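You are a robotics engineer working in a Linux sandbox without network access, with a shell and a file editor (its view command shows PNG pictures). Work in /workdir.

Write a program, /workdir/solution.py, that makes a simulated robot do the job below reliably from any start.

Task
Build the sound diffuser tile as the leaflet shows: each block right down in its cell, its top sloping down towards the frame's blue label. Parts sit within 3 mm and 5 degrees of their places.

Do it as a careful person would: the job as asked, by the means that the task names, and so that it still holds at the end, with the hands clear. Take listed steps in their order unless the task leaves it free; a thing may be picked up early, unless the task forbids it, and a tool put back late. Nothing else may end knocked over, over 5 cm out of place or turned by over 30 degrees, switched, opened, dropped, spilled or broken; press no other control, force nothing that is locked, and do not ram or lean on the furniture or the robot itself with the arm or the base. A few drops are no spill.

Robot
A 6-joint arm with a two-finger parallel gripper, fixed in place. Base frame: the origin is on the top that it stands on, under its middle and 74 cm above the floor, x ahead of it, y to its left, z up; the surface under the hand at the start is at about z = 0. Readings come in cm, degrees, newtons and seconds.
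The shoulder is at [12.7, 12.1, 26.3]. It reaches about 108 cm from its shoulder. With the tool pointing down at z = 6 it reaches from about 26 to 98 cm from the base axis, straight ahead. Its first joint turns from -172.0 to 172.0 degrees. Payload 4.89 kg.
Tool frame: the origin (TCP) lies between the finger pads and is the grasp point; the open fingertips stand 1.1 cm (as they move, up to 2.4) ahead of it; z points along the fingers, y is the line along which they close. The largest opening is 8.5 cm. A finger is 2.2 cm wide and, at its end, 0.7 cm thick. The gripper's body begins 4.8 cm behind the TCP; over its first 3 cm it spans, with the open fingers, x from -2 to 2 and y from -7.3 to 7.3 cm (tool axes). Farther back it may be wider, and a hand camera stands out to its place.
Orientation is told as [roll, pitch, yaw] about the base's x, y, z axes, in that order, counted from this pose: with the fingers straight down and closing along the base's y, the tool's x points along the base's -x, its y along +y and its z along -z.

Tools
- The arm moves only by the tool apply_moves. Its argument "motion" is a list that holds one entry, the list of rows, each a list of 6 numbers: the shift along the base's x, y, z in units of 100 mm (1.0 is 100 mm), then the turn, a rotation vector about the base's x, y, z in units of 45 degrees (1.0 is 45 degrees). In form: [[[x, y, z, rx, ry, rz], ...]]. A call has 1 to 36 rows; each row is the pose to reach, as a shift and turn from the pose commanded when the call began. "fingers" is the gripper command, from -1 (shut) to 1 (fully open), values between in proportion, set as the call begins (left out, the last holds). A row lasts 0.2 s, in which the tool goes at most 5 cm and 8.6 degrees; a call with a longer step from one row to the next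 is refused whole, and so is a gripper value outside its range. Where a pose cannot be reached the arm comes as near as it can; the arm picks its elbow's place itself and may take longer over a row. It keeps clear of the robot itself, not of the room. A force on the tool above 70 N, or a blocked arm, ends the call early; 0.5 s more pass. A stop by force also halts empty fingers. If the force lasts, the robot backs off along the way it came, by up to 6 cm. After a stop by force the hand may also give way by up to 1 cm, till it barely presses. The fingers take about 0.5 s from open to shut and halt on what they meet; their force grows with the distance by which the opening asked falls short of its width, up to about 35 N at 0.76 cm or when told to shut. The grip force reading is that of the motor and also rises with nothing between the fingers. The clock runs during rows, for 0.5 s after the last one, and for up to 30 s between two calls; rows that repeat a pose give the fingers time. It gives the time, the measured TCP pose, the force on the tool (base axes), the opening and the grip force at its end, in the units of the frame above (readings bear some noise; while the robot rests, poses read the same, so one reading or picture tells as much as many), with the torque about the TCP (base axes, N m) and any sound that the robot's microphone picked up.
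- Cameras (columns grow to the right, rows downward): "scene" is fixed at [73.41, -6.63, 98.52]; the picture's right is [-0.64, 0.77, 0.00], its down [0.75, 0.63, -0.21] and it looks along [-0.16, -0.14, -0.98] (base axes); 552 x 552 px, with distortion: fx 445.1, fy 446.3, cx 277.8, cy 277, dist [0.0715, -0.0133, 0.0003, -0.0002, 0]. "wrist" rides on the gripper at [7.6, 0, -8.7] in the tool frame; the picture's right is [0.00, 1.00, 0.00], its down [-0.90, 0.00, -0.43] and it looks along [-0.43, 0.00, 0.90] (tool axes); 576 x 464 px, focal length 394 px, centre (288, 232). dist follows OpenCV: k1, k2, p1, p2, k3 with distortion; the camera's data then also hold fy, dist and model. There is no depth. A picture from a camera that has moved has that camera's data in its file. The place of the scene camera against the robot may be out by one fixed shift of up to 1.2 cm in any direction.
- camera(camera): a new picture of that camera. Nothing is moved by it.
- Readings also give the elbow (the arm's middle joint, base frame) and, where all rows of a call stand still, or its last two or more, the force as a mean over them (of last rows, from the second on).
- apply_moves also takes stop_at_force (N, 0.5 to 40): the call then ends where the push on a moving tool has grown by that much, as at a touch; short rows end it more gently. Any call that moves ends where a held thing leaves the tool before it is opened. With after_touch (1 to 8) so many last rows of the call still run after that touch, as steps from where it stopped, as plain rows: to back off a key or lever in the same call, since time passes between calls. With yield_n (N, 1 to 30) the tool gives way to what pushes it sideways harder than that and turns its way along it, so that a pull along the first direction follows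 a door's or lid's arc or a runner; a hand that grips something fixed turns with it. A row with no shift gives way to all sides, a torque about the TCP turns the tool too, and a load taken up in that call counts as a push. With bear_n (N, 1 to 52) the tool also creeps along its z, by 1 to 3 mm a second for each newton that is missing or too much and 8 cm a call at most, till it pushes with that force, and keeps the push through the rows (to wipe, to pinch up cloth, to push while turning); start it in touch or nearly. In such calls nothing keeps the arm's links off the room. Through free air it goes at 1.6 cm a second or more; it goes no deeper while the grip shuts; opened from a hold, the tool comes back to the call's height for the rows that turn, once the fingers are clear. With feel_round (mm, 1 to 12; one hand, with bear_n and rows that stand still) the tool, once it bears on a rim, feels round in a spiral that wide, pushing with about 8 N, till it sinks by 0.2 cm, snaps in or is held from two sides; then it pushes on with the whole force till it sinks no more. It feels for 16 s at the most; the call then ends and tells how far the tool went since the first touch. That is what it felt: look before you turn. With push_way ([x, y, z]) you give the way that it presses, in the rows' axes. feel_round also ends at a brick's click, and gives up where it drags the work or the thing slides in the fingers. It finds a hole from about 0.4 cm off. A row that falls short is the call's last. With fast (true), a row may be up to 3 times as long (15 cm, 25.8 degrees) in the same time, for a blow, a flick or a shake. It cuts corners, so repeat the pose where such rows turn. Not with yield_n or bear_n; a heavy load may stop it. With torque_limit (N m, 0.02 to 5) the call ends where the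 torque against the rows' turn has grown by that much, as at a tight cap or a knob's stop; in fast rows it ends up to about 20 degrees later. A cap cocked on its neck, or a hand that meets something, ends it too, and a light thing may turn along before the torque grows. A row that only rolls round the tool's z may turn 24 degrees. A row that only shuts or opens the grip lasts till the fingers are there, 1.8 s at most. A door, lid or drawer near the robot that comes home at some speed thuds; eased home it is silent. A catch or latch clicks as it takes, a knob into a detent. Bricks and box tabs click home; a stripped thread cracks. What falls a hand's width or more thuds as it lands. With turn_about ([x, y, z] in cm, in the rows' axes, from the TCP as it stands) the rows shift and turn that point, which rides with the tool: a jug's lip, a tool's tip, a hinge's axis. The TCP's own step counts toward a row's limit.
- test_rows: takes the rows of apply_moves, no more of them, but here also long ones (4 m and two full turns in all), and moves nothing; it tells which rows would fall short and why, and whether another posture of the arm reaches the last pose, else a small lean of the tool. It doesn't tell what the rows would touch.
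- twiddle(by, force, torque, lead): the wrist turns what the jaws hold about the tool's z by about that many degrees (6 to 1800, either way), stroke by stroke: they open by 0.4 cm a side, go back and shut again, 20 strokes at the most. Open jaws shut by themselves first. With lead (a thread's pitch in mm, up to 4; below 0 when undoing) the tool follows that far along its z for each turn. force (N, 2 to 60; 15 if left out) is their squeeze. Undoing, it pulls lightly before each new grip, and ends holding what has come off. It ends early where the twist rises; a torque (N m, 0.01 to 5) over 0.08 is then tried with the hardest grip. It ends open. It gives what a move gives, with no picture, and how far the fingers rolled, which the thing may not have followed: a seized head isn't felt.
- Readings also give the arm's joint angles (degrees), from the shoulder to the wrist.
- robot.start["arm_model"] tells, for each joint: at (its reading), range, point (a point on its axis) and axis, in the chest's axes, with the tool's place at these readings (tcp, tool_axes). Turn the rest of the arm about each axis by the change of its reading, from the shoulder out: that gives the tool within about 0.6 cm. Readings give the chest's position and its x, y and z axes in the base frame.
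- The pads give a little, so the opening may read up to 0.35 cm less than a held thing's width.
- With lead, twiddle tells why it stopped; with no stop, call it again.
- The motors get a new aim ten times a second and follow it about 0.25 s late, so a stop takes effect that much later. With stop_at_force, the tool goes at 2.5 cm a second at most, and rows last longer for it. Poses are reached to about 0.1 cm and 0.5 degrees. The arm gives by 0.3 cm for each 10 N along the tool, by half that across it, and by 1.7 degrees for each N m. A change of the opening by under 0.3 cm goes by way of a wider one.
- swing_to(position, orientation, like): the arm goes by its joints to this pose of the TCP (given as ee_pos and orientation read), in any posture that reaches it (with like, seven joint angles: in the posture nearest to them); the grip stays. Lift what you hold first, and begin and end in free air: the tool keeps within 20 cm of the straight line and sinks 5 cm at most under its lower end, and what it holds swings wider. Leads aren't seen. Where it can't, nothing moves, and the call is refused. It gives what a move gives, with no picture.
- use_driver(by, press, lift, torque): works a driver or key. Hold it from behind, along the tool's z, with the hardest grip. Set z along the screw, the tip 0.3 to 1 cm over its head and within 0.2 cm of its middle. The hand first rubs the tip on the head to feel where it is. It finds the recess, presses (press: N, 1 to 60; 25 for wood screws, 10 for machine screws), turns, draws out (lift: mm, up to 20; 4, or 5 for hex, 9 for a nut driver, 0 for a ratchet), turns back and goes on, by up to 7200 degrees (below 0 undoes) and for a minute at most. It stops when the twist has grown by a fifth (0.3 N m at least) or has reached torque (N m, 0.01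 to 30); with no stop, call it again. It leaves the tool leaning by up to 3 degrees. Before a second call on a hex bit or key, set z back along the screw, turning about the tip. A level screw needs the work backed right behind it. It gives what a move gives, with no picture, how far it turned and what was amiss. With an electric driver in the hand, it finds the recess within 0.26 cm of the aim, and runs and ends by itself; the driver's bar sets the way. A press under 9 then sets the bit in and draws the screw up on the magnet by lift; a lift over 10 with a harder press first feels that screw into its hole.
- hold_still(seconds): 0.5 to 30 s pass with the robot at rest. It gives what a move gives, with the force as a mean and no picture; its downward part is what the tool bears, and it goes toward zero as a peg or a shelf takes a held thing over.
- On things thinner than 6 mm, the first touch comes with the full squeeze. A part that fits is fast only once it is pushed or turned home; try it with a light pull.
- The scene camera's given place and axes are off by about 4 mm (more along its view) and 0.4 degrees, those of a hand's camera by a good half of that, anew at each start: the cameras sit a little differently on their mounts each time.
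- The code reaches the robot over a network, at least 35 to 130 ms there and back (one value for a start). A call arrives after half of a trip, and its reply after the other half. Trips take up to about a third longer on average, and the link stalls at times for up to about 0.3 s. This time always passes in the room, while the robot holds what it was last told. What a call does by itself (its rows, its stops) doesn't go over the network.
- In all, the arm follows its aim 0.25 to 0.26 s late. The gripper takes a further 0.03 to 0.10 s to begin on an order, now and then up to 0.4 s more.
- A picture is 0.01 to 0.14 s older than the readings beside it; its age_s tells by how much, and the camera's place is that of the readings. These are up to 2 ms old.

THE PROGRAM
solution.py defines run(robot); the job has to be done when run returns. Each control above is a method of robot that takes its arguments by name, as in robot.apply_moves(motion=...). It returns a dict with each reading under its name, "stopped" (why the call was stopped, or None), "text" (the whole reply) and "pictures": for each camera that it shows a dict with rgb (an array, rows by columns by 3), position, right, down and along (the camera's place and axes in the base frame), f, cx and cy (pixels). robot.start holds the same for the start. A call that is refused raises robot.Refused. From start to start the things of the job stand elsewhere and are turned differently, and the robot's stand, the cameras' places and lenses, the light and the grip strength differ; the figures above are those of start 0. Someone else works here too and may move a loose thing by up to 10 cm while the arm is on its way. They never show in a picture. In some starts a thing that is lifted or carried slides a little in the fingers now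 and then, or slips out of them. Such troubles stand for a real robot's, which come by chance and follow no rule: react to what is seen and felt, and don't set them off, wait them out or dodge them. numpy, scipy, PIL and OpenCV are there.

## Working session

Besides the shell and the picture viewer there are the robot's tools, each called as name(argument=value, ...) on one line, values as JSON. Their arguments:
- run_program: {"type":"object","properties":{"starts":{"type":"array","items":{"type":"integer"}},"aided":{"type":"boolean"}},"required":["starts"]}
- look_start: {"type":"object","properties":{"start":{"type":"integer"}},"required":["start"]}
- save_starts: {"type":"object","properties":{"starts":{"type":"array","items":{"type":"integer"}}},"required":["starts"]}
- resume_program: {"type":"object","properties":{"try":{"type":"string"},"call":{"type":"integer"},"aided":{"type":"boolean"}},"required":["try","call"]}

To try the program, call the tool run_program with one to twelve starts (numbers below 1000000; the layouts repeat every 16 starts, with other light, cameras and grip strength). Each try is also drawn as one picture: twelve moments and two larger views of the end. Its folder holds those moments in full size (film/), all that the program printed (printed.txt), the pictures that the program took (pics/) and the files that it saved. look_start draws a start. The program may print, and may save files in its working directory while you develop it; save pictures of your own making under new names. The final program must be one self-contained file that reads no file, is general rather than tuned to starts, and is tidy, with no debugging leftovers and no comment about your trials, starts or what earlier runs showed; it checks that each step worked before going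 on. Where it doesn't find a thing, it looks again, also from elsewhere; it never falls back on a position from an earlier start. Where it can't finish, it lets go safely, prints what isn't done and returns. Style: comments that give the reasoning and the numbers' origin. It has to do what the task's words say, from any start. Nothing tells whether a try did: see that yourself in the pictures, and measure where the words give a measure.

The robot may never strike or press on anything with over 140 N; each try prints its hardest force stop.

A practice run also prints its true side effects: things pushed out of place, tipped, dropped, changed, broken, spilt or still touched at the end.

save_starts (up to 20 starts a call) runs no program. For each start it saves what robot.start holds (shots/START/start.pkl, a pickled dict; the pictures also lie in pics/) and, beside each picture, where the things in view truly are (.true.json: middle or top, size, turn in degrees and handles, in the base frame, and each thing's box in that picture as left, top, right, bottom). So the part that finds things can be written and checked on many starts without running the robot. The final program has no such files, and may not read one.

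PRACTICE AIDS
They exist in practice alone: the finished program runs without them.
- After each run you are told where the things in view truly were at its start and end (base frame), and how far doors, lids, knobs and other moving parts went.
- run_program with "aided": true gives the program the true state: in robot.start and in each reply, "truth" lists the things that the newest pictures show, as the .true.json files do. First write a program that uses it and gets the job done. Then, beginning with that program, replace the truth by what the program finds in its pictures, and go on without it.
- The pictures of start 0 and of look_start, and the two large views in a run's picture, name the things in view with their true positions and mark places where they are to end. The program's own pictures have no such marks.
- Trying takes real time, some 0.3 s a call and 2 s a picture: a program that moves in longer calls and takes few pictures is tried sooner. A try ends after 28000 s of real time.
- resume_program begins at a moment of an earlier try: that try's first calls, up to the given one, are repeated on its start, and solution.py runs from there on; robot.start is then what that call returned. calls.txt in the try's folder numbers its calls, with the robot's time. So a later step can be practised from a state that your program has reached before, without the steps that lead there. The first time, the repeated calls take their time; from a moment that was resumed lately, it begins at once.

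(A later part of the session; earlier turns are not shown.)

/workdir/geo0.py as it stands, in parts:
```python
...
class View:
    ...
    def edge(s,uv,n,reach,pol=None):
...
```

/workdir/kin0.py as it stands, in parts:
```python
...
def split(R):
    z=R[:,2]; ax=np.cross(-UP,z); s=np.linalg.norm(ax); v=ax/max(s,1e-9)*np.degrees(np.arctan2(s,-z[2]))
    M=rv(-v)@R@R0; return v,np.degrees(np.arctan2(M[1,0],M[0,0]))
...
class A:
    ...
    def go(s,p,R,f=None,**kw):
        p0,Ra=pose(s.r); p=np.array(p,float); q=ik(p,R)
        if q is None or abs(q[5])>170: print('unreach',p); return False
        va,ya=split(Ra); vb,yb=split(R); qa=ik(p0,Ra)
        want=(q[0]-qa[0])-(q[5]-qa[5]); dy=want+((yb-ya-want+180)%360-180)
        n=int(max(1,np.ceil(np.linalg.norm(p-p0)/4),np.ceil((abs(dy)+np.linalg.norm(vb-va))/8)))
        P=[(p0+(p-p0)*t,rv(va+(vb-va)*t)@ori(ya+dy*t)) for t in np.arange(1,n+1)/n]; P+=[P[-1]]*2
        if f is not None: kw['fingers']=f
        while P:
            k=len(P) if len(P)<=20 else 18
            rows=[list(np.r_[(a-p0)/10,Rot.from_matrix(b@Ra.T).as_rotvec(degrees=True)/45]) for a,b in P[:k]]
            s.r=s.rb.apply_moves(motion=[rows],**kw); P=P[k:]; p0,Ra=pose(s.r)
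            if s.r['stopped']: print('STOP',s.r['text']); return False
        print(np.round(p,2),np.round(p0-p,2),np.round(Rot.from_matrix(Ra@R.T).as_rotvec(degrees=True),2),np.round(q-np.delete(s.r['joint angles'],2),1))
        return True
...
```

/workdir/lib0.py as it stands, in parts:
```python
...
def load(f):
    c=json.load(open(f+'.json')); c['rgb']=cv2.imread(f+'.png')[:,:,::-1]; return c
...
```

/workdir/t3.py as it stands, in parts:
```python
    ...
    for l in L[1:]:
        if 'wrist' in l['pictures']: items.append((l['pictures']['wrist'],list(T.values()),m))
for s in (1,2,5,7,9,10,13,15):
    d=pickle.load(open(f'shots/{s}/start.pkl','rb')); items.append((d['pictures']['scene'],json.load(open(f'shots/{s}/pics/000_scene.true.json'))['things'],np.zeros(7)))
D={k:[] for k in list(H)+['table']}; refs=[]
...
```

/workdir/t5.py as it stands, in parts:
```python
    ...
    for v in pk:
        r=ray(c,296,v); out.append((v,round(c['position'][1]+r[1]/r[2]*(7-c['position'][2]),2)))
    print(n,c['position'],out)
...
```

View /workdir/v/a.png

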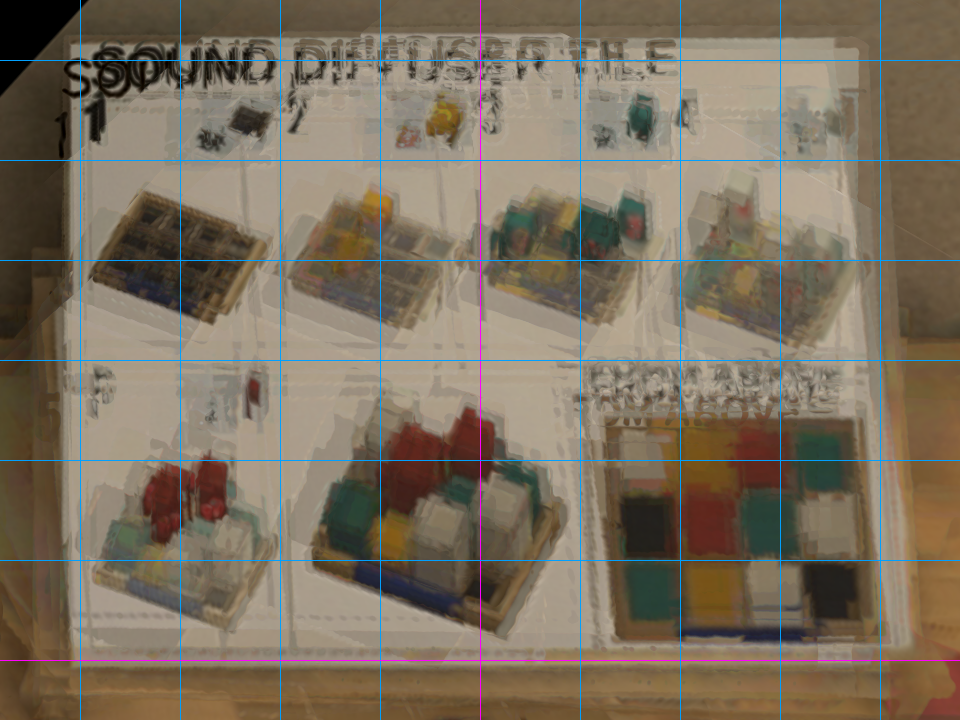

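View /workdir/v/b.png

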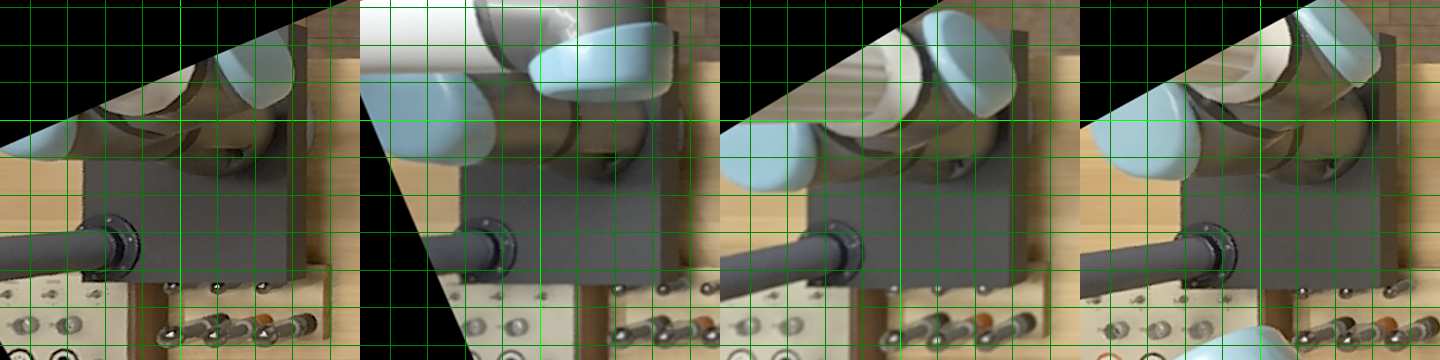

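```bash
cd /workdir; mkdir -p src; cat > src/a_geometry.py <<'E'
"""Builds the sound diffuser tile that the leaflet shows.

The robot finds the leaflet, reads its map, finds the frame and the blocks, and pulls the frame
clear of the leaflet's riser if the hand has no room there. Then it sets the blocks in, in the
leaflet's order (short to tall, which also leaves the fingers room above the neighbours).
Lengths are in cm, angles in degrees, forces in N; a pose is a 4 x 4 matrix in the base frame.
"""
import itertools
from functools import lru_cache

import cv2
import numpy as np
from scipy.spatial.transform import Rotation

# ---------------------------------------------------------------------------------------------
# Sizes of the things, measured in close pictures of the hand camera.

# A block's origin is the middle of its foot; its top slopes down towards its own -y.
HEIGHT = {"yellow": 3.75, "teal": 6.25, "white": 8.75, "red": 11.25}  # at the top's middle
SIDE = 4.46
RISE = SIDE / 2 * np.tan(np.radians(20))  # from the top's middle to its high edge

# The frame's origin is the middle of its underside; its label lies on its own -y wall.
COLUMNS, ROWS = 4, 3
PITCH, CELL, WALL = 4.89, 4.58, 1.2
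RIM, FLOOR = 2.6, 0.6
FRAME_X, FRAME_Y = 10.8, 8.35  # half of its length and width
LABEL_X, LABEL_WIDTH = 5.95, 0.9

# The leaflet's origin is on the bench under the middle of the sheet's lower edge; y runs back.
SHEET_FOOT, SHEET_LEAN = 7.2, np.radians(60)
MAP_MIDDLE, MAP_PITCH = (12.6, 6.3), 3.0  # the "from above" map, along and up the sheet

UP = np.array([0.0, 0.0, 1.0])
RANDOM = np.random.default_rng(0)


class Setback(Exception):
    """A step did not work; the robot looks again and plans anew."""


# ---------------------------------------------------------------------------------------------
# Geometry. Every solid is convex and has eight corners in the order of box().

FACES = np.array([(0, 3, 2, 1), (4, 5, 6, 7), (0, 1, 5, 4), (1, 2, 6, 5), (2, 3, 7, 6), (3, 0, 4, 7)])
EDGES = np.array([(0, 1), (1, 2), (2, 3), (3, 0), (4, 5), (5, 6), (6, 7), (7, 4),
                  (0, 4), (1, 5), (2, 6), (3, 7)])
# +1 where a face runs along an edge, -1 where it runs against it.
FACE_EDGES = np.array([[((a, b) in ring) - ((b, a) in ring) for a, b in EDGES]
                       for ring in (list(zip(face, np.roll(face, -1))) for face in FACES)])


def pose(shift=(0, 0, 0), turn=(0, 0, 0)):
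    """One pose or many, from shifts and rotation vectors."""
    shift, turn = np.broadcast_arrays(np.asarray(shift, float), np.asarray(turn, float))
    result = np.zeros(shift.shape[:-1] + (4, 4))
    turns = Rotation.from_rotvec(turn.reshape(-1, 3).copy(), degrees=True).as_matrix()
    result[..., :3, :3] = turns.reshape(shift.shape[:-1] + (3, 3))
    result[..., :3, 3] = shift
    result[..., 3, 3] = 1
    return result


def pose_of_axes(position, x, y, z):
    result = pose(position)
    result[:3, :3] = Rotation.from_matrix(np.column_stack([x, y, z])).as_matrix()
    return result


def flat_pose(x, y, yaw):
    x, y, yaw = np.broadcast_arrays(x, y, yaw)
    return pose(np.stack([x, y, 0 * x], -1), yaw[..., None] * UP)


def inverse(where):
    return np.linalg.inv(where)


def put(where, points):
    """Points given in a pose's own axes, in the base frame."""
    return np.asarray(points) @ np.swapaxes(where[..., :3, :3], -1, -2) + where[..., None, :3, 3]


def turn_of(where):
    return Rotation.from_matrix(where[..., :3, :3]).as_rotvec(degrees=True)


def yaw_of(where):
    return np.degrees(np.arctan2(where[1, 0], where[0, 0]))


def angle_between(a, b):
    return np.linalg.norm(turn_of(a @ inverse(b)))


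def gap_between(a, b):
    return np.linalg.norm(a[:3, 3] - b[:3, 3])


def raised(where, height):
    return pose(np.multiply.outer(height, UP)) @ where


def varied(where, change, pivot):
    """The pose after a change (shift, turn) that is told in the axes of the pose `pivot`."""
    return pivot @ pose(change[..., :3], change[..., 3:]) @ inverse(pivot) @ where


def wrapped(angle):
    return (angle + 180) % 360 - 180


def unit(vectors):
    return vectors / np.maximum(np.linalg.norm(vectors, axis=-1, keepdims=True), 1e-9)


def lattice(*axes):
    return np.stack(np.meshgrid(*axes, indexing="ij"), -1).reshape(-1, len(axes))


def box(x, y, z):
    ring = ((x[0], y[0]), (x[1], y[0]), (x[1], y[1]), (x[0], y[1]))
    return np.array([(a, b, c) for c in z for a, b in ring], float)


def planes(solid):
    """Outward normals and offsets of a solid's faces."""
    corner = solid[FACES]
    normals = unit(np.cross(corner[:, 2] - corner[:, 0], corner[:, 3] - corner[:, 1]))
    return normals, (normals * corner[:, 0]).sum(1)


def distance_to(solid, points):
    """Below zero inside the solid; outside it never more than the true distance."""
    normals, offsets = planes(solid)
    return (points @ normals.T - offsets).max(-1)


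def hides(solid, points, eye, margin):
    """Which points' lines of sight pass through the solid, grown by the margin."""
    normals, offsets = planes(solid)
    a, b = points @ normals.T - offsets - margin, eye @ normals.T - offsets - margin
    crossing = a / np.where(a == b, 1e-9, a - b)
    enters = np.where(a > 0, np.where(b > 0, 2, crossing), 0).max(1)
    leaves = np.where((a <= 0) & (b > 0), crossing, 1).min(1)
    return enters < leaves


def skin(solid, spacing):
    """Points spread over a solid's faces."""
    points = []
    for a, b, c, d in solid[FACES]:
        s, t = (np.linspace(0, 1, int(np.linalg.norm(side) / spacing) + 2) for side in (b - a, d - a))
        s, t = lattice(s, t).T[..., None]
        points.append((a * (1 - s) + b * s) * (1 - t) + (d * (1 - s) + c * s) * t)
    return np.unique(np.concatenate(points).round(3), axis=0)


def along_lines(starts, ends, spacing=0.4, end_gap=0.4):
    """Points on straight edges, short of their corners, each with its edge's direction."""
    points, directions = [], []
    for a, b in zip(starts, ends):
        length = np.linalg.norm(b - a)
        steps = np.linspace(end_gap, length - end_gap, int((length - 2 * end_gap) / spacing) + 2)
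        points.append(a + steps[:, None] * unit(b - a))
        directions.append(np.tile(unit(b - a), (len(steps), 1)))
    return np.concatenate(points), np.concatenate(directions)


# ---------------------------------------------------------------------------------------------
# The things.

@lru_cache
def block_shape(kind):
    shape = box((-SIDE / 2, SIDE / 2), (-SIDE / 2, SIDE / 2), (0, HEIGHT[kind]))
    shape[4:, 2] += RISE * np.sign(shape[4:, 1])
    return shape


@lru_cache
def resting_poses(kind):
    """The block lying on each of its faces with its middle over the origin; upright comes first."""
    shape, poses = block_shape(kind), []
    for normal in planes(shape)[0]:
        lying = pose(turn=Rotation.align_vectors([-UP], [normal])[0].as_rotvec(degrees=True))
        corners = put(lying, shape)
        poses.append(pose(-np.r_[corners.mean(0)[:2], corners[:, 2].min()]) @ lying)
    return poses


def cell_pose(cell):
    """Where a block belongs in the frame. Cells are (row, column) as on the leaflet's map."""
    row, column = cell
    return pose(((column - (COLUMNS - 1) / 2) * PITCH, ((ROWS - 1) / 2 - row) * PITCH, FLOOR))


def on_sheet(along, up):
    return np.array([along, up * np.cos(SHEET_LEAN), SHEET_FOOT + up * np.sin(SHEET_LEAN)])


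def on_map(cell):
    x, y = cell_pose(cell)[:2, 3] * MAP_PITCH / PITCH + MAP_MIDDLE
    return x, y


CELLS = list(itertools.product(range(ROWS), range(COLUMNS)))
FRAME_SHAPE = box((-FRAME_X, FRAME_X), (-FRAME_Y, FRAME_Y), (0, RIM))
# The riser juts 1.2 cm out from under the 42 x 30 cm sheet, which may stand 2 degrees askew on it
# (0.8 cm at its ends). The wall is about 19 cm behind the sheet's foot.
RISER_SHAPE = box((-22.5, 22.5), (-2.0, 20), (0, SHEET_FOOT))
SHEET_SHAPE = box((-21, 21), (0, 20), (SHEET_FOOT, on_sheet(0, 30.5)[2]))
SHEET_SHAPE[4:6, 1] = on_sheet(0, 30.5)[1]
WALL_SHAPE = box((-200, 200), (17, 60), (0, 200))


class Block:
    def __init__(self, kind, where):
        self.kind, self.pose = kind, where

    @property
    def solid(self):
        return put(self.pose, block_shape(self.kind))

    @property
    def middle(self):
        return self.solid.mean(0)

    @property
    def upright(self):
        return self.pose[2, 2] > np.cos(np.radians(3)) and self.pose[2, 3] < 0.3
E
cat > src/b_robot.py <<'E'


# ---------------------------------------------------------------------------------------------
# The robot's shape and kinematics. Link lengths are those of robot.start["arm_model"].

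SHOULDER = np.array([6.0, 0.0, 26.3])
UPPER_ARM, FOREARM, WRIST_LINK, TOOL_LENGTH = 42.5, 39.2, 10.0, 24.2
UPPER_ARM_ASIDE, FOREARM_ASIDE, WRIST_ASIDE = 13.8, 0.7, 13.4  # from the first joint's axis
# The joints' ranges, less a few degrees. The elbow stays bent and the wrist off its singularities.
JOINT_LOW = np.array([-165, -90, 14, -60, 20, -171])
JOINT_HIGH = np.array([165, 108, 161, 268, 160, 171])
# The robot's own stand, as the scene camera shows it: a plate with a post on one corner.
PLATE = box((-13.3, 14.3), (-22, 12.5), (0, 10.1))
POST, POST_RADIUS = np.array([-9.5, -17.3]), 2.6

TOOL_DOWN = np.diag([-1.0, 1.0, -1.0, 1.0])
CAMERA_ON_TOOL = pose((7.57, 0, -8.655), (0, -25.5, 0)) @ pose(turn=(0, 0, 90))
FULL_OPENING = 8.5


def fingertip(opening):
    """How far the tips stand ahead of the TCP: each finger swings on a link of 5.75 cm."""
    return np.sqrt(5.75 ** 2 - (opening / 2 - 0.57) ** 2) - 3.3


def finger_solids(opening):
    """Pad, knuckle and linkage of both fingers, in the tool's axes."""
    tip, inner = fingertip(opening), opening / 2
    pad = box((-1.1, 1.1), (inner, inner + 0.8), (tip - 3.8, tip))
    pad[2:4, 1] += 0.7
    knuckle = box((-1.5, 1.5), (inner, inner + 3.1), (tip - 5.6, tip - 3.6))
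    knuckle[6:8, 1] -= 1.4
    linkage = box((-2, 2), (0, max(inner + 3.1, 6.6)), (-9.5, tip - 5.6))
    linkage[4:6, 2] = -6.3
    return [put(pose(turn=(0, 0, turn)), part) for part in (pad, knuckle, linkage) for turn in (0, 180)]


@lru_cache
def hand_points(opening):
    """Points on the fingers, the gripper's body, the camera and its bracket."""
    rest = [box((-3.8, 3.8), (-4.2, 4.2), (-14, -6.3)), box((3.8, 7.5), (-1.5, 1.5), (-14, -9)),
            put(CAMERA_ON_TOOL, box((-2.4, 2.4), (-2.4, 2.4), (-2.8, 0.5)))]
    return np.concatenate([skin(solid, 1.0) for solid in finger_solids(opening)]
                          + [skin(solid, 1.6) for solid in rest])


def arm_shape(tools):
    """Joint angles (NaN beyond reach) for many tool poses, and balls that fill the arm's links."""
    x, z = tools[:, :3, 0], tools[:, :3, 2]
    wrist = tools[:, :3, 3] - TOOL_LENGTH * z - SHOULDER

    def dot(a, b):
        return (a * b).sum(-1, keepdims=True)

    with np.errstate(invalid="ignore"):
        swing = (np.arctan2(wrist[:, 1:2], wrist[:, :1])
                 - np.arcsin(WRIST_ASIDE / np.linalg.norm(wrist[:, :2], axis=1, keepdims=True)))
        ahead = np.hstack([np.cos(swing), np.sin(swing), 0 * swing])
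        left = np.cross(UP, ahead)
        pitch = np.arctan2(-dot(z, ahead), -z[:, 2:])
        link = ahead * np.cos(pitch) - UP * np.sin(pitch)
        reach = wrist - WRIST_LINK * link - WRIST_ASIDE * left
        bend = np.arccos((dot(reach, reach) - UPPER_ARM ** 2 - FOREARM ** 2) / (2 * UPPER_ARM * FOREARM))
    lean = (np.arctan2(dot(reach, ahead), reach[:, 2:])
            - np.arctan2(FOREARM * np.sin(bend), UPPER_ARM + FOREARM * np.cos(bend)))
    roll = np.arctan2(dot(np.cross(x, link), z), -dot(link, x))
    joints = np.degrees(np.hstack([swing, lean, bend, lean + bend - pitch,
                                   np.arccos(dot(z, left).clip(-1, 1)), roll]))

    elbow = UPPER_ARM * (ahead * np.sin(lean) + UP * np.cos(lean))
    links = ((UPPER_ARM_ASIDE * left, elbow + UPPER_ARM_ASIDE * left, 6.5, 9),
             (elbow + FOREARM_ASIDE * left, reach + FOREARM_ASIDE * left, 4.8, 11),
             (reach - 1.0 * left, reach + WRIST_ASIDE * left, 5.2, 4),
             (wrist - WRIST_LINK * link, wrist, 5.2, 3),
             (wrist - 2.0 * z, wrist + 10 * z, 5.0, 4))
    balls = np.concatenate([a[:, None] + np.linspace(0, 1, count)[:, None] * (b - a)[:, None]
                            for a, b, _, count in links], axis=1)
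    radii = np.concatenate([[radius] * count for _, _, radius, count in links])
    return joints, balls + SHOULDER, radii
E
cat > src/c_vision.py <<'E'


# ---------------------------------------------------------------------------------------------
# Pictures.

def ramp(value, no, yes):
    return np.clip((value - no) / (yes - no), 0, 1)


def sample(image, pixels, border=cv2.BORDER_CONSTANT):
    """The image's values at pixel positions of any array shape."""
    flat = pixels.reshape(-1, 2).astype(np.float32).clip(-9999, 9999)
    padded = np.pad(flat, ((0, 1024 - len(flat) % 1024), (0, 0))).reshape(-1, 1024, 2)
    values = cv2.remap(image, padded, None, cv2.INTER_LINEAR, borderMode=border)
    return values.reshape((-1,) + image.shape[2:])[:len(flat)].reshape(pixels.shape[:-1] + image.shape[2:])


class Camera:
    """What is learnt about a camera: how it truly sits, and what colour the bench has in it."""

    def __init__(self):
        self.error = np.zeros(6)
        self.wood = None


class View:
    """One picture, undistorted, with its pose and a map of each colour that the job knows."""

    def __init__(self, picture, camera, tool, opening, on_hand):
        self.camera, self.on_hand = camera, on_hand
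        self.given = pose_of_axes(picture["position"], picture["right"], picture["down"], picture["along"])
        self.tool = self.given @ inverse(CAMERA_ON_TOOL) if on_hand else tool
        # OpenCV counts from the first pixel's middle, the camera's data from its corner.
        self.lens = np.array([[picture["f"], 0, picture["cx"] - 0.5],
                              [0, picture.get("fy", picture["f"]), picture["cy"] - 0.5], [0, 0, 1]])
        image = np.asarray(picture["rgb"], np.float32)
        if picture.get("dist") is not None:
            image = cv2.undistort(image, self.lens, np.asarray(picture["dist"], float))
        self.image = cv2.GaussianBlur(image, (0, 0), 0.7)
        self.open = self._unhidden(opening) * (image.max(2) > 0)
        self.colour = {name: share * self.open for name, share in self._colours().items()}

    def _unhidden(self, opening):
        """One where the robot doesn't stand in the camera's way."""
        hidden = np.zeros(self.image.shape[:2], np.uint8)
        if self.on_hand:
            hidden = self.outline(put(self.tool, np.array(finger_solids(opening)).reshape(-1, 3)).reshape(-1, 8, 3), 5)
        else:
            _, balls, radii = arm_shape(self.tool[None])
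            hand = put(self.tool, hand_points(round(opening))[::5])
            centres, radii = np.vstack([balls[0], hand]), np.r_[radii + 2.5, np.full(len(hand), 2.2)]
            depths = put(inverse(self.given), centres)[:, 2]
            for pixel, radius, depth in zip(self.project(centres), radii, depths):
                if depth > radius:
                    cv2.circle(hidden, tuple(int(p) for p in pixel), int(radius * self.lens[0, 0] / depth), 1, -1)
        hidden[:3] = hidden[-3:] = hidden[:, :3] = hidden[:, -3:] = 1
        return (1 - hidden).astype(np.float32)

    def _colours(self):
        """Colours are judged by log ratios against the bench's wood, so that light and cast drop out."""
        logs = np.log(self.image + 4)
        tone = np.dstack([logs[..., 0] - logs[..., 1], logs[..., 1] - logs[..., 2], logs[..., 1]])
        woody = (abs(tone[..., 0] - 0.3) < 0.22) & (abs(tone[..., 1] - 0.55) < 0.25) & (tone[..., 2] > 4.1)
        if self.camera.wood is None or woody.mean() > 0.3:
            self.camera.wood = np.median(tone[woody], 0) if woody.any() else np.array([0.27, 0.45, 4.85])
        red, warm, light = np.moveaxis((tone - self.camera.wood).astype(np.float32), 2, 0)
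        # Wood, white and black lie on one line of these ratios; teal and red lie to either side.
        aside = red - 0.55 * np.minimum(warm, 0.15)
        # Shade is lit by the wood around it and so looks warmer.
        warmth = warm + 0.2 * light
        plain = ramp(abs(aside), 0.24, 0.14)
        blue = ramp(warm, -0.65, -0.85)
        return {"yellow": ramp(warmth, 0.17, 0.33) * ramp(abs(red - 0.1), 0.35, 0.25) * ramp(light, -1.9, -1.5),
                "teal": ramp(aside, -0.16, -0.3) * ramp(warm, -0.62, -0.5) * ramp(light, -2.4, -2.0),
                "white": ramp(warmth, -0.09, -0.19) * plain * ramp(light, -1.45, -1.1),
                "red": ramp(aside, 0.18, 0.32) * ramp(warmth, 0.25, 0.1),
                "blue": blue,
                "dark": ramp(light, -0.85, -1.2) * ramp(warmth, -0.2, -0.35) * ramp(abs(aside), 0.3, 0.2) * (1 - blue),
                "wood": ramp(abs(warmth), 0.22, 0.14) * plain * ramp(light, -1.2, -0.8)}

    def pose(self, error=None):
        error = self.camera.error if error is None else error
        return self.given @ pose(error[:3], error[3:])

    def project(self, points, error=None):
        """Pixels of points; those behind the camera land far outside the picture."""
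        camera = self.pose(error)
        local = (points - camera[:3, 3]) @ (camera[:3, :3] @ self.lens.T)
        return np.where(local[..., 2:] > 0.5, local[..., :2] / np.maximum(local[..., 2:], 0.5), -5000)

    def outline(self, solids, grown=0):
        """A mask of the pixels that these solids cover."""
        mask = np.zeros(self.image.shape[:2], np.uint8)
        for solid in solids:
            pixels = self.project(solid)
            if pixels.min() <= -5000:
                pixels = self.project(skin(solid, 3.0))
                pixels = pixels[pixels.min(1) > -5000]
            if len(pixels) > 2:
                cv2.fillConvexPoly(mask, cv2.convexHull(pixels.clip(-9999, 9999).round().astype(np.int32)), 1)
        return cv2.dilate(mask, np.ones((2 * grown + 1,) * 2, np.uint8))

    def nearest_edges(self, pixels, normals, reach, darkening):
        """How far along each normal the likeliest edge lies, and its contrast per pixel."""
        steps = np.arange(-reach - 2, reach + 3)
        line = pixels[:, None] + steps[:, None] * normals[:, None]
        sideways = normals[:, None, ::-1] * (1, -1)
        profile = sum(sample(self.image, line + side * sideways, cv2.BORDER_REPLICATE) for side in (-1.5, 0, 1.5)) / 3
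        slope = (profile[:, 2:] - profile[:, :-2]) / 2
        contrast = np.where(darkening[:, None], np.maximum(-slope.sum(2), 0) / np.sqrt(3), np.linalg.norm(slope, axis=2))
        before, here, after = contrast[:, :-2], contrast[:, 1:-1], contrast[:, 2:]
        merit = np.where((here >= before) & (here > after), here * np.exp(-0.5 * (steps[2:-2] / reach) ** 2), 0)
        best = np.arange(len(pixels)), merit.argmax(1)
        before, here, after = before[best], here[best], after[best]
        within_pixel = 0.5 * (before - after) / np.minimum(before - 2 * here + after, -1e-6)
        return steps[2:-2][best[1]] + within_pixel, np.where(merit[best] > 0, here, 0)


# ---------------------------------------------------------------------------------------------
# Fitting shapes to pictures: by colours for a wide search, then by edges for the last half millimetre.

ON_BENCH = np.array([1, 1, 0, 0, 0, 1])  # the ways in which a thing that rests on the bench can differ
CAMERA_SPREAD = np.array([0.3, 0.3, 0.3, 0.4, 0.4, 0.4])  # how far a camera's given pose may be off


def climb(score, where, pivot, spread, rounds=7, count=150):
    """The best-scoring pose near the given one, by random trials that close in on it."""
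    mean, spread = np.zeros(6), np.asarray(spread, float)
    for _ in range(rounds):
        trials = mean + RANDOM.normal(size=(count, 6)) * spread
        trials[0] = mean
        scores = score(varied(where, trials, pivot))
        best = trials[np.argsort(-scores)[:count // 8]]
        mean, spread = best.mean(0), 0.75 * best.std(0) + 0.3 * spread
    return varied(where, best[0], pivot), scores.max()


def agreement(views, marks, poses):
    """For each pose and view, how well marks (point, colour) agree with it: -1 to 1, 0 if unseen."""
    total = np.zeros((len(poses), len(views)))
    for colour in {colour for _, colour in marks}:
        points = put(poses, [point for point, its in marks if its == colour])
        for k, view in enumerate(views):
            share = np.max([view.colour[name] for name in colour.split()], 0)
            total[:, k] += sample(2 * share - view.open, view.project(points)).sum(1)
    return total / len(marks)


def find_marks(views, marks, anchor, colour):
    """The flat pose that fits the marks best. Poses are tried that put the anchor, a point of the
    thing, on a patch of its rare colour."""
    seeds = []
    for view in views:
        pixels = np.argwhere(view.colour[colour] > 0.6)[:, ::-1]
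        camera = view.pose()
        rays = np.c_[pixels, np.ones(len(pixels))] @ inverse(view.lens).T @ camera[:3, :3].T
        rays = rays[rays[:, 2] < -0.2]
        seeds.append(camera[:2, 3] + rays[:, :2] / rays[:, 2:] * (anchor[2] - camera[2, 3]))
    seeds = np.unique(np.round(np.concatenate(seeds)), axis=0)
    if not len(seeds):
        return None, 0
    seeds = RANDOM.permutation(seeds)[:1200]
    yaws = np.arange(0, 360, 6.0)
    poses = (flat_pose(seeds[:, :1], seeds[:, 1:], yaws) @ pose((-anchor[0], -anchor[1], 0))).reshape(-1, 4, 4)

    def score(trials):
        return agreement(views, marks, trials).sum(1)

    tops = poses[np.argsort(-score(poses))[:6]]
    where, _ = max((climb(score, top, top @ pose(anchor), ON_BENCH * (0.8, 0.8, 0, 0, 0, 4)) for top in tops),
                   key=lambda result: result[1])
    return where, agreement(views, marks, where[None]).max()


def fit_edges(views, edges, where, pivot, spread, visible, reaches=(4, 3, 2, 2), calibrate=False):
    """Moves a shape till its edges lie on those of the pictures. Gives the pose and the share of
    the visible edge points that found an edge. With calibrate, the camera's error is fitted too."""
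    points, directions, darkening = edges
    camera = views[0].camera
    prior = np.r_[np.zeros(6), np.zeros(6) if calibrate else camera.error]
    scale = np.r_[spread, CAMERA_SPREAD * calibrate]
    state, free = np.r_[np.zeros(6), camera.error], np.flatnonzero(scale)

    def misses(trial):
        world = put(varied(where, trial[:6], pivot), points)
        return np.concatenate([(view.project(world[chosen], trial[6:]) * normals).sum(1) - offsets
                               for view, chosen, normals, offsets in found])

    for reach in reaches:
        now, found, expected = varied(where, state[:6], pivot), [], 0
        world = put(now, points)
        for view in views:
            pixels = view.project(world, state[6:])
            chosen = np.flatnonzero((sample(view.open, pixels) > 0.99) & visible(view, now, world))
            ahead = view.project(put(now, points[chosen] + 0.1 * directions[chosen]), state[6:])
            normals = unit(ahead - pixels[chosen])[:, ::-1] * (1, -1)
            shifts, contrast = view.nearest_edges(pixels[chosen], normals, reach, darkening[chosen])
            clear = contrast > 2.5  # above the cameras' grain
            offsets = (pixels[chosen] * normals).sum(1) + shifts
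            found.append((view, chosen[clear], normals[clear], offsets[clear]))
            expected += len(chosen)
        if expected < 20:
            return where, 0.0
        for _ in range(3):
            miss = misses(state)
            slopes = np.column_stack([(misses(state + 1e-3 * np.eye(12)[k]) - miss) / 1e-3 for k in free])
            # Neighbouring points err alike, so each counts as good to 1 px only; strays fade out.
            weights = 1 / (1 + (miss / (0.25 * reach)) ** 2)
            state[free] -= np.linalg.solve(slopes.T * weights @ slopes + np.diag(scale[free] ** -2.0),
                                           slopes.T @ (weights * miss) + (state - prior)[free] / scale[free] ** 2)
    if calibrate:
        camera.error = state[6:]
    return varied(where, state[:6], pivot), np.exp(-0.5 * (misses(state) / 0.8) ** 2).sum() / expected


def in_sight(view, points, solids, margin=0.2):
    eye, seen = view.pose()[:3, 3], np.ones(len(points), bool)
    for solid in solids:
        seen &= ~hides(solid, points, eye, margin)
    return seen


@lru_cache
def block_edges(kind):
    shape = block_shape(kind)
    points, directions = along_lines(shape[EDGES[:, 0]], shape[EDGES[:, 1]])
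    return points, directions, np.zeros(len(points), bool)


class BlockFit:
    """Compares a block with pictures, leaving out what other solids hide or might be taken for it."""

    def __init__(self, kind, views, near, solids, lookalikes):
        self.kind, self.views, self.solids, self.shape = kind, views, solids, block_shape(kind)
        self.counts, self.sums = [], []
        for view in views:
            eye = view.pose()[:3, 3]
            cloud = near + lattice(*[(-3, 0, 3)] * 3)
            fronts = [solid for solid in solids if hides(solid, cloud, eye, 0).any()
                      and np.linalg.norm(solid.mean(0) - eye) < np.linalg.norm(near - eye)]
            counts = view.open * (1 - view.outline(fronts + lookalikes, 1))
            self.counts.append(counts)
            self.sums.append(np.cumsum((2 * view.colour[kind] - 1) * counts, 1, dtype=np.float32))

    def cover(self, poses):
        """Pixels of the block's colour within its outline, less the others there. The sum over the
        outline's area is taken along its border (Green's theorem), for many poses at once."""
        total, steps = 0, (np.arange(8)[:, None] + 0.5) / 8
        for view, sums in zip(self.views, self.sums):
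            pixels = view.project(put(poses, self.shape))
            first, second = (pixels[:, FACES[:, k + 2]] - pixels[:, FACES[:, k]] for k in (0, 1))
            border = (first[..., 0] * second[..., 1] > first[..., 1] * second[..., 0]) @ FACE_EDGES
            a, b = pixels[:, EDGES[:, 0], None], pixels[:, EDGES[:, 1], None]
            means = sample(sums, a + steps * (b - a) - (0.5, 0), cv2.BORDER_REPLICATE).mean(2)
            total = total + (border * means * (b - a)[..., 0, 1]).sum(1) * (pixels.min((1, 2)) > -5000)
        return total

    def fill(self, where):
        """The share of the outline that has the block's colour, and the share that can be seen."""
        coloured = counted = 0.0
        seen = []
        for view, counts in zip(self.views, self.counts):
            inside = view.outline([put(where, self.shape)]) * counts
            coloured, counted = coloured + (inside * view.colour[self.kind]).sum(), counted + inside.sum()
            seen.append(sample(counts, view.project(put(where, skin(self.shape, 1.5)))).mean())
        return coloured / max(counted, 1), max(seen)

    def polish(self, where, pivot, spread):
        """The pose that fits the edges, and a quality from 0 to 1."""
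        def visible(view, now, points):
            return in_sight(view, points, self.solids) & in_sight(view, points, [put(now, self.shape)], -0.01)

        close = [view for view in self.views if view.on_hand] or self.views
        where, support = fit_edges(close, block_edges(self.kind), where, pivot, spread, visible)
        return where, (support + self.fill(where)[0]) / 2

    def _middle(self, where):
        return pose(put(where, self.shape).mean(0))

    def _best(self, starts, spread):
        """Of several starting poses, the one that ends up fitting best."""
        climbed = [climb(self.cover, start, self._middle(start), spread) for start in starts]
        most, results = max(max(cover for _, cover in climbed), 1), []
        for where, cover in sorted(climbed, key=lambda result: -result[1])[:5]:
            where, quality = self.polish(where, self._middle(where), spread)
            results.append((quality + self.cover(where[None])[0] / most, quality, where))
        _, quality, where = max(results, key=lambda result: result[0])
        return where, quality

    def resting(self, near, faces):
        """The best pose on one of these faces. Each quarter turn gets its own trial, as they differ
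        only by the slope."""
        starts, offsets = [], np.arange(-2, 2.1, 0.8)
        for face, quarter in itertools.product(faces, (0, 90, 180, 270)):
            x, y, yaw = lattice(near[0] + offsets, near[1] + offsets, quarter + np.arange(0, 90, 10)).T
            poses = flat_pose(x, y, yaw) @ resting_poses(self.kind)[face]
            starts.append(poses[self.cover(poses).argmax()])
        return self._best(starts, ON_BENCH * (0.5, 0.5, 0, 0, 0, 5))

    def leaning(self, near):
        """The best pose of any kind, for a block that has come down on other things."""
        turns = Rotation.random(6000, RANDOM).as_rotvec(degrees=True)
        poses = pose(near + RANDOM.normal(size=turns.shape), turns) @ pose(-self.shape.mean(0))
        spread = np.array([0.8, 0.8, 0.8, 12, 12, 12])
        tops = poses[np.argsort(-self.cover(poses))[:12]]
        where, _ = max((climb(self.cover, top, self._middle(top), spread, 12) for top in tops), key=lambda r: r[1])
        # Poses that are alike but for the slope.
        alike = Rotation.create_group("O" if self.kind == "yellow" else "D4").as_rotvec(degrees=True)
        middle = self.shape.mean(0)
        return self._best(where @ pose(middle, alike) @ pose(-middle), spread / 2)


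def colour_spots(kind, views, points, known):
    """Those points, best first, around which the views agree on the kind's colour."""
    ball = np.vstack([np.eye(3), -np.eye(3)]) * 1.3
    shares, seen = [], []
    for view in views:
        counts = view.open * (1 - view.outline(known, 1))
        pixels = view.project(points[:, None] + ball)
        shares.append(sample(view.colour[kind] * counts, pixels).mean(1))
        seen.append(sample(counts, pixels).mean(1))
    # One view alone can't tell how far off a patch of colour is.
    votes = np.sum(shares, 0) / np.maximum(np.sum(seen, 0), min(len(views), 2)) + 0.02 * np.sum(shares, 0)
    spots = []
    while len(spots) < 6 and votes.max() > 0.45:
        nearby = np.linalg.norm(points - points[votes.argmax()], axis=1)
        spots.append(points[(nearby < 3) & (votes > 0.9 * votes.max())].mean(0))
        votes[nearby < 4.5] = 0
    return spots


def leaflet_marks():
    """What any such leaflet shows: a map of coloured cells with a blue label, on white paper that
    stands on wood."""
    cell_colours = " ".join(HEIGHT) + " dark"
    marks = [(on_sheet(*np.add(on_map(cell), offset)), cell_colours) for cell in CELLS for offset in ((-0.9, -0.9), (0.9, 0.9))]
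    marks += [(on_sheet(MAP_MIDDLE[0] + along, 1.4), "blue") for along in np.linspace(-3.2, 3.2, 10)]
    marks += [(on_sheet(MAP_MIDDLE[0] + along, up), "wood") for along in (-6.35, 6.35) for up in (2, 5, 8, 10.5)]
    marks += [(on_sheet(along, up), "white") for along in (-20.4, 20.4) for up in range(1, 29, 4)]
    marks += [(on_sheet(along, 0.35), "white") for along in range(-18, 19, 4)]
    marks += [((along, -0.7, 7.0), "wood") for along in range(-18, 19, 4)]
    return marks


def read_map(views, leaflet):
    """The kind of block for each cell that gets one, or None if a cell can't be made out."""
    plan, names = {}, list(HEIGHT) + ["dark"]
    for cell in CELLS:
        points = put(leaflet, [on_sheet(*point) for point in on_map(cell) + lattice(*[(-0.5, 0, 0.5)] * 2)])
        seen = sum(sample(view.open, view.project(points)).mean() for view in views)
        shares = [sum(sample(view.colour[name], view.project(points)).mean() for view in views) for name in names]
        second, best = np.argsort(shares)[-2:]
        if shares[best] - shares[second] < 0.4 * max(seen, 1):
            return None
        if names[best] != "dark":
            plan[cell] = names[best]
    return plan


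def tile_marks(placed):
    """What the frame shows with these cells filled."""
    marks = [((along, -FRAME_Y + LABEL_WIDTH / 2, RIM), "blue") for along in np.linspace(-5.3, 5.3, 12)]
    marks += [((along, side * (FRAME_Y - WALL / 2), RIM), "wood") for along in (-9, -7, 7, 9) for side in (-1, 1)]
    marks += [((side * (FRAME_X - WALL / 2), along, RIM), "wood") for along in (-6, -2, 2, 6) for side in (-1, 1)]
    for cell in CELLS:
        height, colour = (HEIGHT[placed[cell]] - 0.5, placed[cell]) if cell in placed else (0.7, "dark")
        marks += [(point, colour) for point in put(cell_pose(cell), lattice((-0.9, 0.9), (-0.9, 0.9), (height,)))]
    return marks


def fit_tile(views, frame, placed, solids, spread, reaches=(6, 4, 3, 2, 2), calibrate=False):
    """Fits the frame by the rims of its empty cells, its outline, its label and the blocks in it."""
    def ring(corners, **spacing):
        return along_lines(corners, np.roll(corners, -1, axis=0), **spacing)

    rim = box((-CELL / 2, CELL / 2), (-CELL / 2, CELL / 2), (RIM - FLOOR,) * 2)[:4]
    label = box((-LABEL_X, LABEL_X), (-FRAME_Y, LABEL_WIDTH - FRAME_Y), (RIM,) * 2)[:4]
    parts = [ring(put(cell_pose(cell), rim), spacing=0.55, end_gap=0.6) for cell in CELLS if cell not in placed]
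    rims = sum(len(points) for points, _ in parts)
    parts += [ring(FRAME_SHAPE[4:], spacing=0.6), ring(label, end_gap=0.25)]
    parts += [(put(cell_pose(cell), block_edges(kind)[0][::2]), block_edges(kind)[1][::2]) for cell, kind in placed.items()]
    points, directions = (np.concatenate(column) for column in zip(*parts))
    on_rim = np.arange(len(points)) < rims
    above_rim = points[:, 2] > RIM - 0.01

    def visible(view, now, world):
        own = [put(now @ cell_pose(cell), block_shape(kind)) for cell, kind in placed.items()]
        # Where a cell's wall shows as a thin strip, its upper and lower edges blur into one.
        pixels = view.project(world)
        normals = unit(view.project(put(now, points + 0.1 * directions)) - pixels)[:, ::-1] * (1, -1)
        wall = ((view.project(world - (RIM - FLOOR) * UP) - pixels) * normals).sum(1)
        blurred = on_rim & (wall > 0) & (wall < 5)
        return above_rim & ~blurred & in_sight(view, world, solids) & in_sight(view, world, own, -0.01)

    return fit_edges(views, (points, directions, on_rim), frame, frame, spread, visible, reaches, calibrate)
E
cat > dev.py <<'E'
import glob,pickle,json,time,sys
import numpy as np
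np.set_printoptions(precision=2,suppress=True,linewidth=200)
for f in sorted(glob.glob('/workdir/src/[a-y]_*.py')): exec(compile(open(f).read(),f,'exec'))
KN={'short':'yellow','medium':'teal','tall':'white','tallest':'red'}
def tool_of(r): return pose(r['ee_pos'],Rotation.from_euler('xyz',r['orientation'],degrees=True).as_rotvec(degrees=True))@TOOL_DOWN
COL={'yellow':(255,230,0),'teal':(0,220,220),'white':(255,255,255),'red':(255,0,0),'blue':(0,0,255),'dark':(150,0,150),'wood':(70,50,20)}
def classes(v):
    o=sum(v.colour[k][...,None]*np.array(c) for k,c in COL.items())+(1-v.open)[...,None]*np.array([0,90,0])
    return np.clip(o,0,255).astype(np.uint8)
def wire(im,v,solid,c=(255,0,255),s=1):
    p=v.project(solid)
    if p.min()<=-5000: return
    for a,b in EDGES: cv2.line(im,tuple(np.round(((p[a]+.5)*s-.5)*16).astype(int)),tuple(np.round(((p[b]+.5)*s-.5)*16).astype(int)),c,1,cv2.LINE_AA,4)
def save(ims,cols,s=1,f='/workdir/v/a.png'):
    h=max(i.shape[0] for i in ims);w=max(i.shape[1] for i in ims)
    ims=[np.pad(np.clip(i,0,255).astype(np.uint8),((0,h-i.shape[0]),(0,w-i.shape[1]),(0,0))) for i in ims]
    while len(ims)%cols: ims.append(ims[0]*0)
    o=np.vstack([np.hstack(ims[i:i+cols]) for i in range(0,len(ims),cols)])
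    cv2.imwrite(f,cv2.resize(o,None,fx=s,fy=s,interpolation=cv2.INTER_AREA)[:,:,::-1])
E
cat > t6.py <<'E'
exec(open('dev.py').read())
ims=[]
L=pickle.load(open('runs/003_start5/log.pkl','rb'))
for i,w in ((2,8.53),(9,5.54),(10,0.02)):
    v=View(L[i]['pictures']['wrist'],Camera(),None,w,True); im=(255*(v.image/255)**.55).astype(np.uint8)
    for s in finger_solids(w): wire(im,v,put(v.tool,s))
    ims.append(im)
ims2=[]
L=pickle.load(open('runs/004_start3/log.pkl','rb'))
for i in (1,4,6):
    n=list(L[i]['pictures'])[0]
    v=View(L[i]['pictures'][n],Camera(),tool_of(L[i]['arm']),8.5,n=='wrist'); ims.append(classes(v))
for s in (8,12,13):
    d=pickle.load(open(f'shots/{s}/start.pkl','rb')); v=View(d['pictures']['scene'],Camera(),tool_of(d),8.5,False); ims.append(classes(v))
    print(arm_shape(tool_of(d)[None])[0],d['joint angles'])
save(ims,3,.8)
E
python t6.py
```

```text
[[-35.6    1.05 104.24 105.28  90.   -35.6 ]] [-35.6, 1.0, 0.0, 104.2, 105.3, 90.0, -35.6]
[[-55.77  -3.62 111.66 108.03  90.   -55.77]] [-55.8, -3.6, 0.0, 111.6, 108.0, 90.0, -55.8]
[[-35.97  -2.05 111.39 109.34  90.   -35.97]] [-36.0, -2.1, 0.0, 111.4, 109.4, 90.0, -36.0]
```

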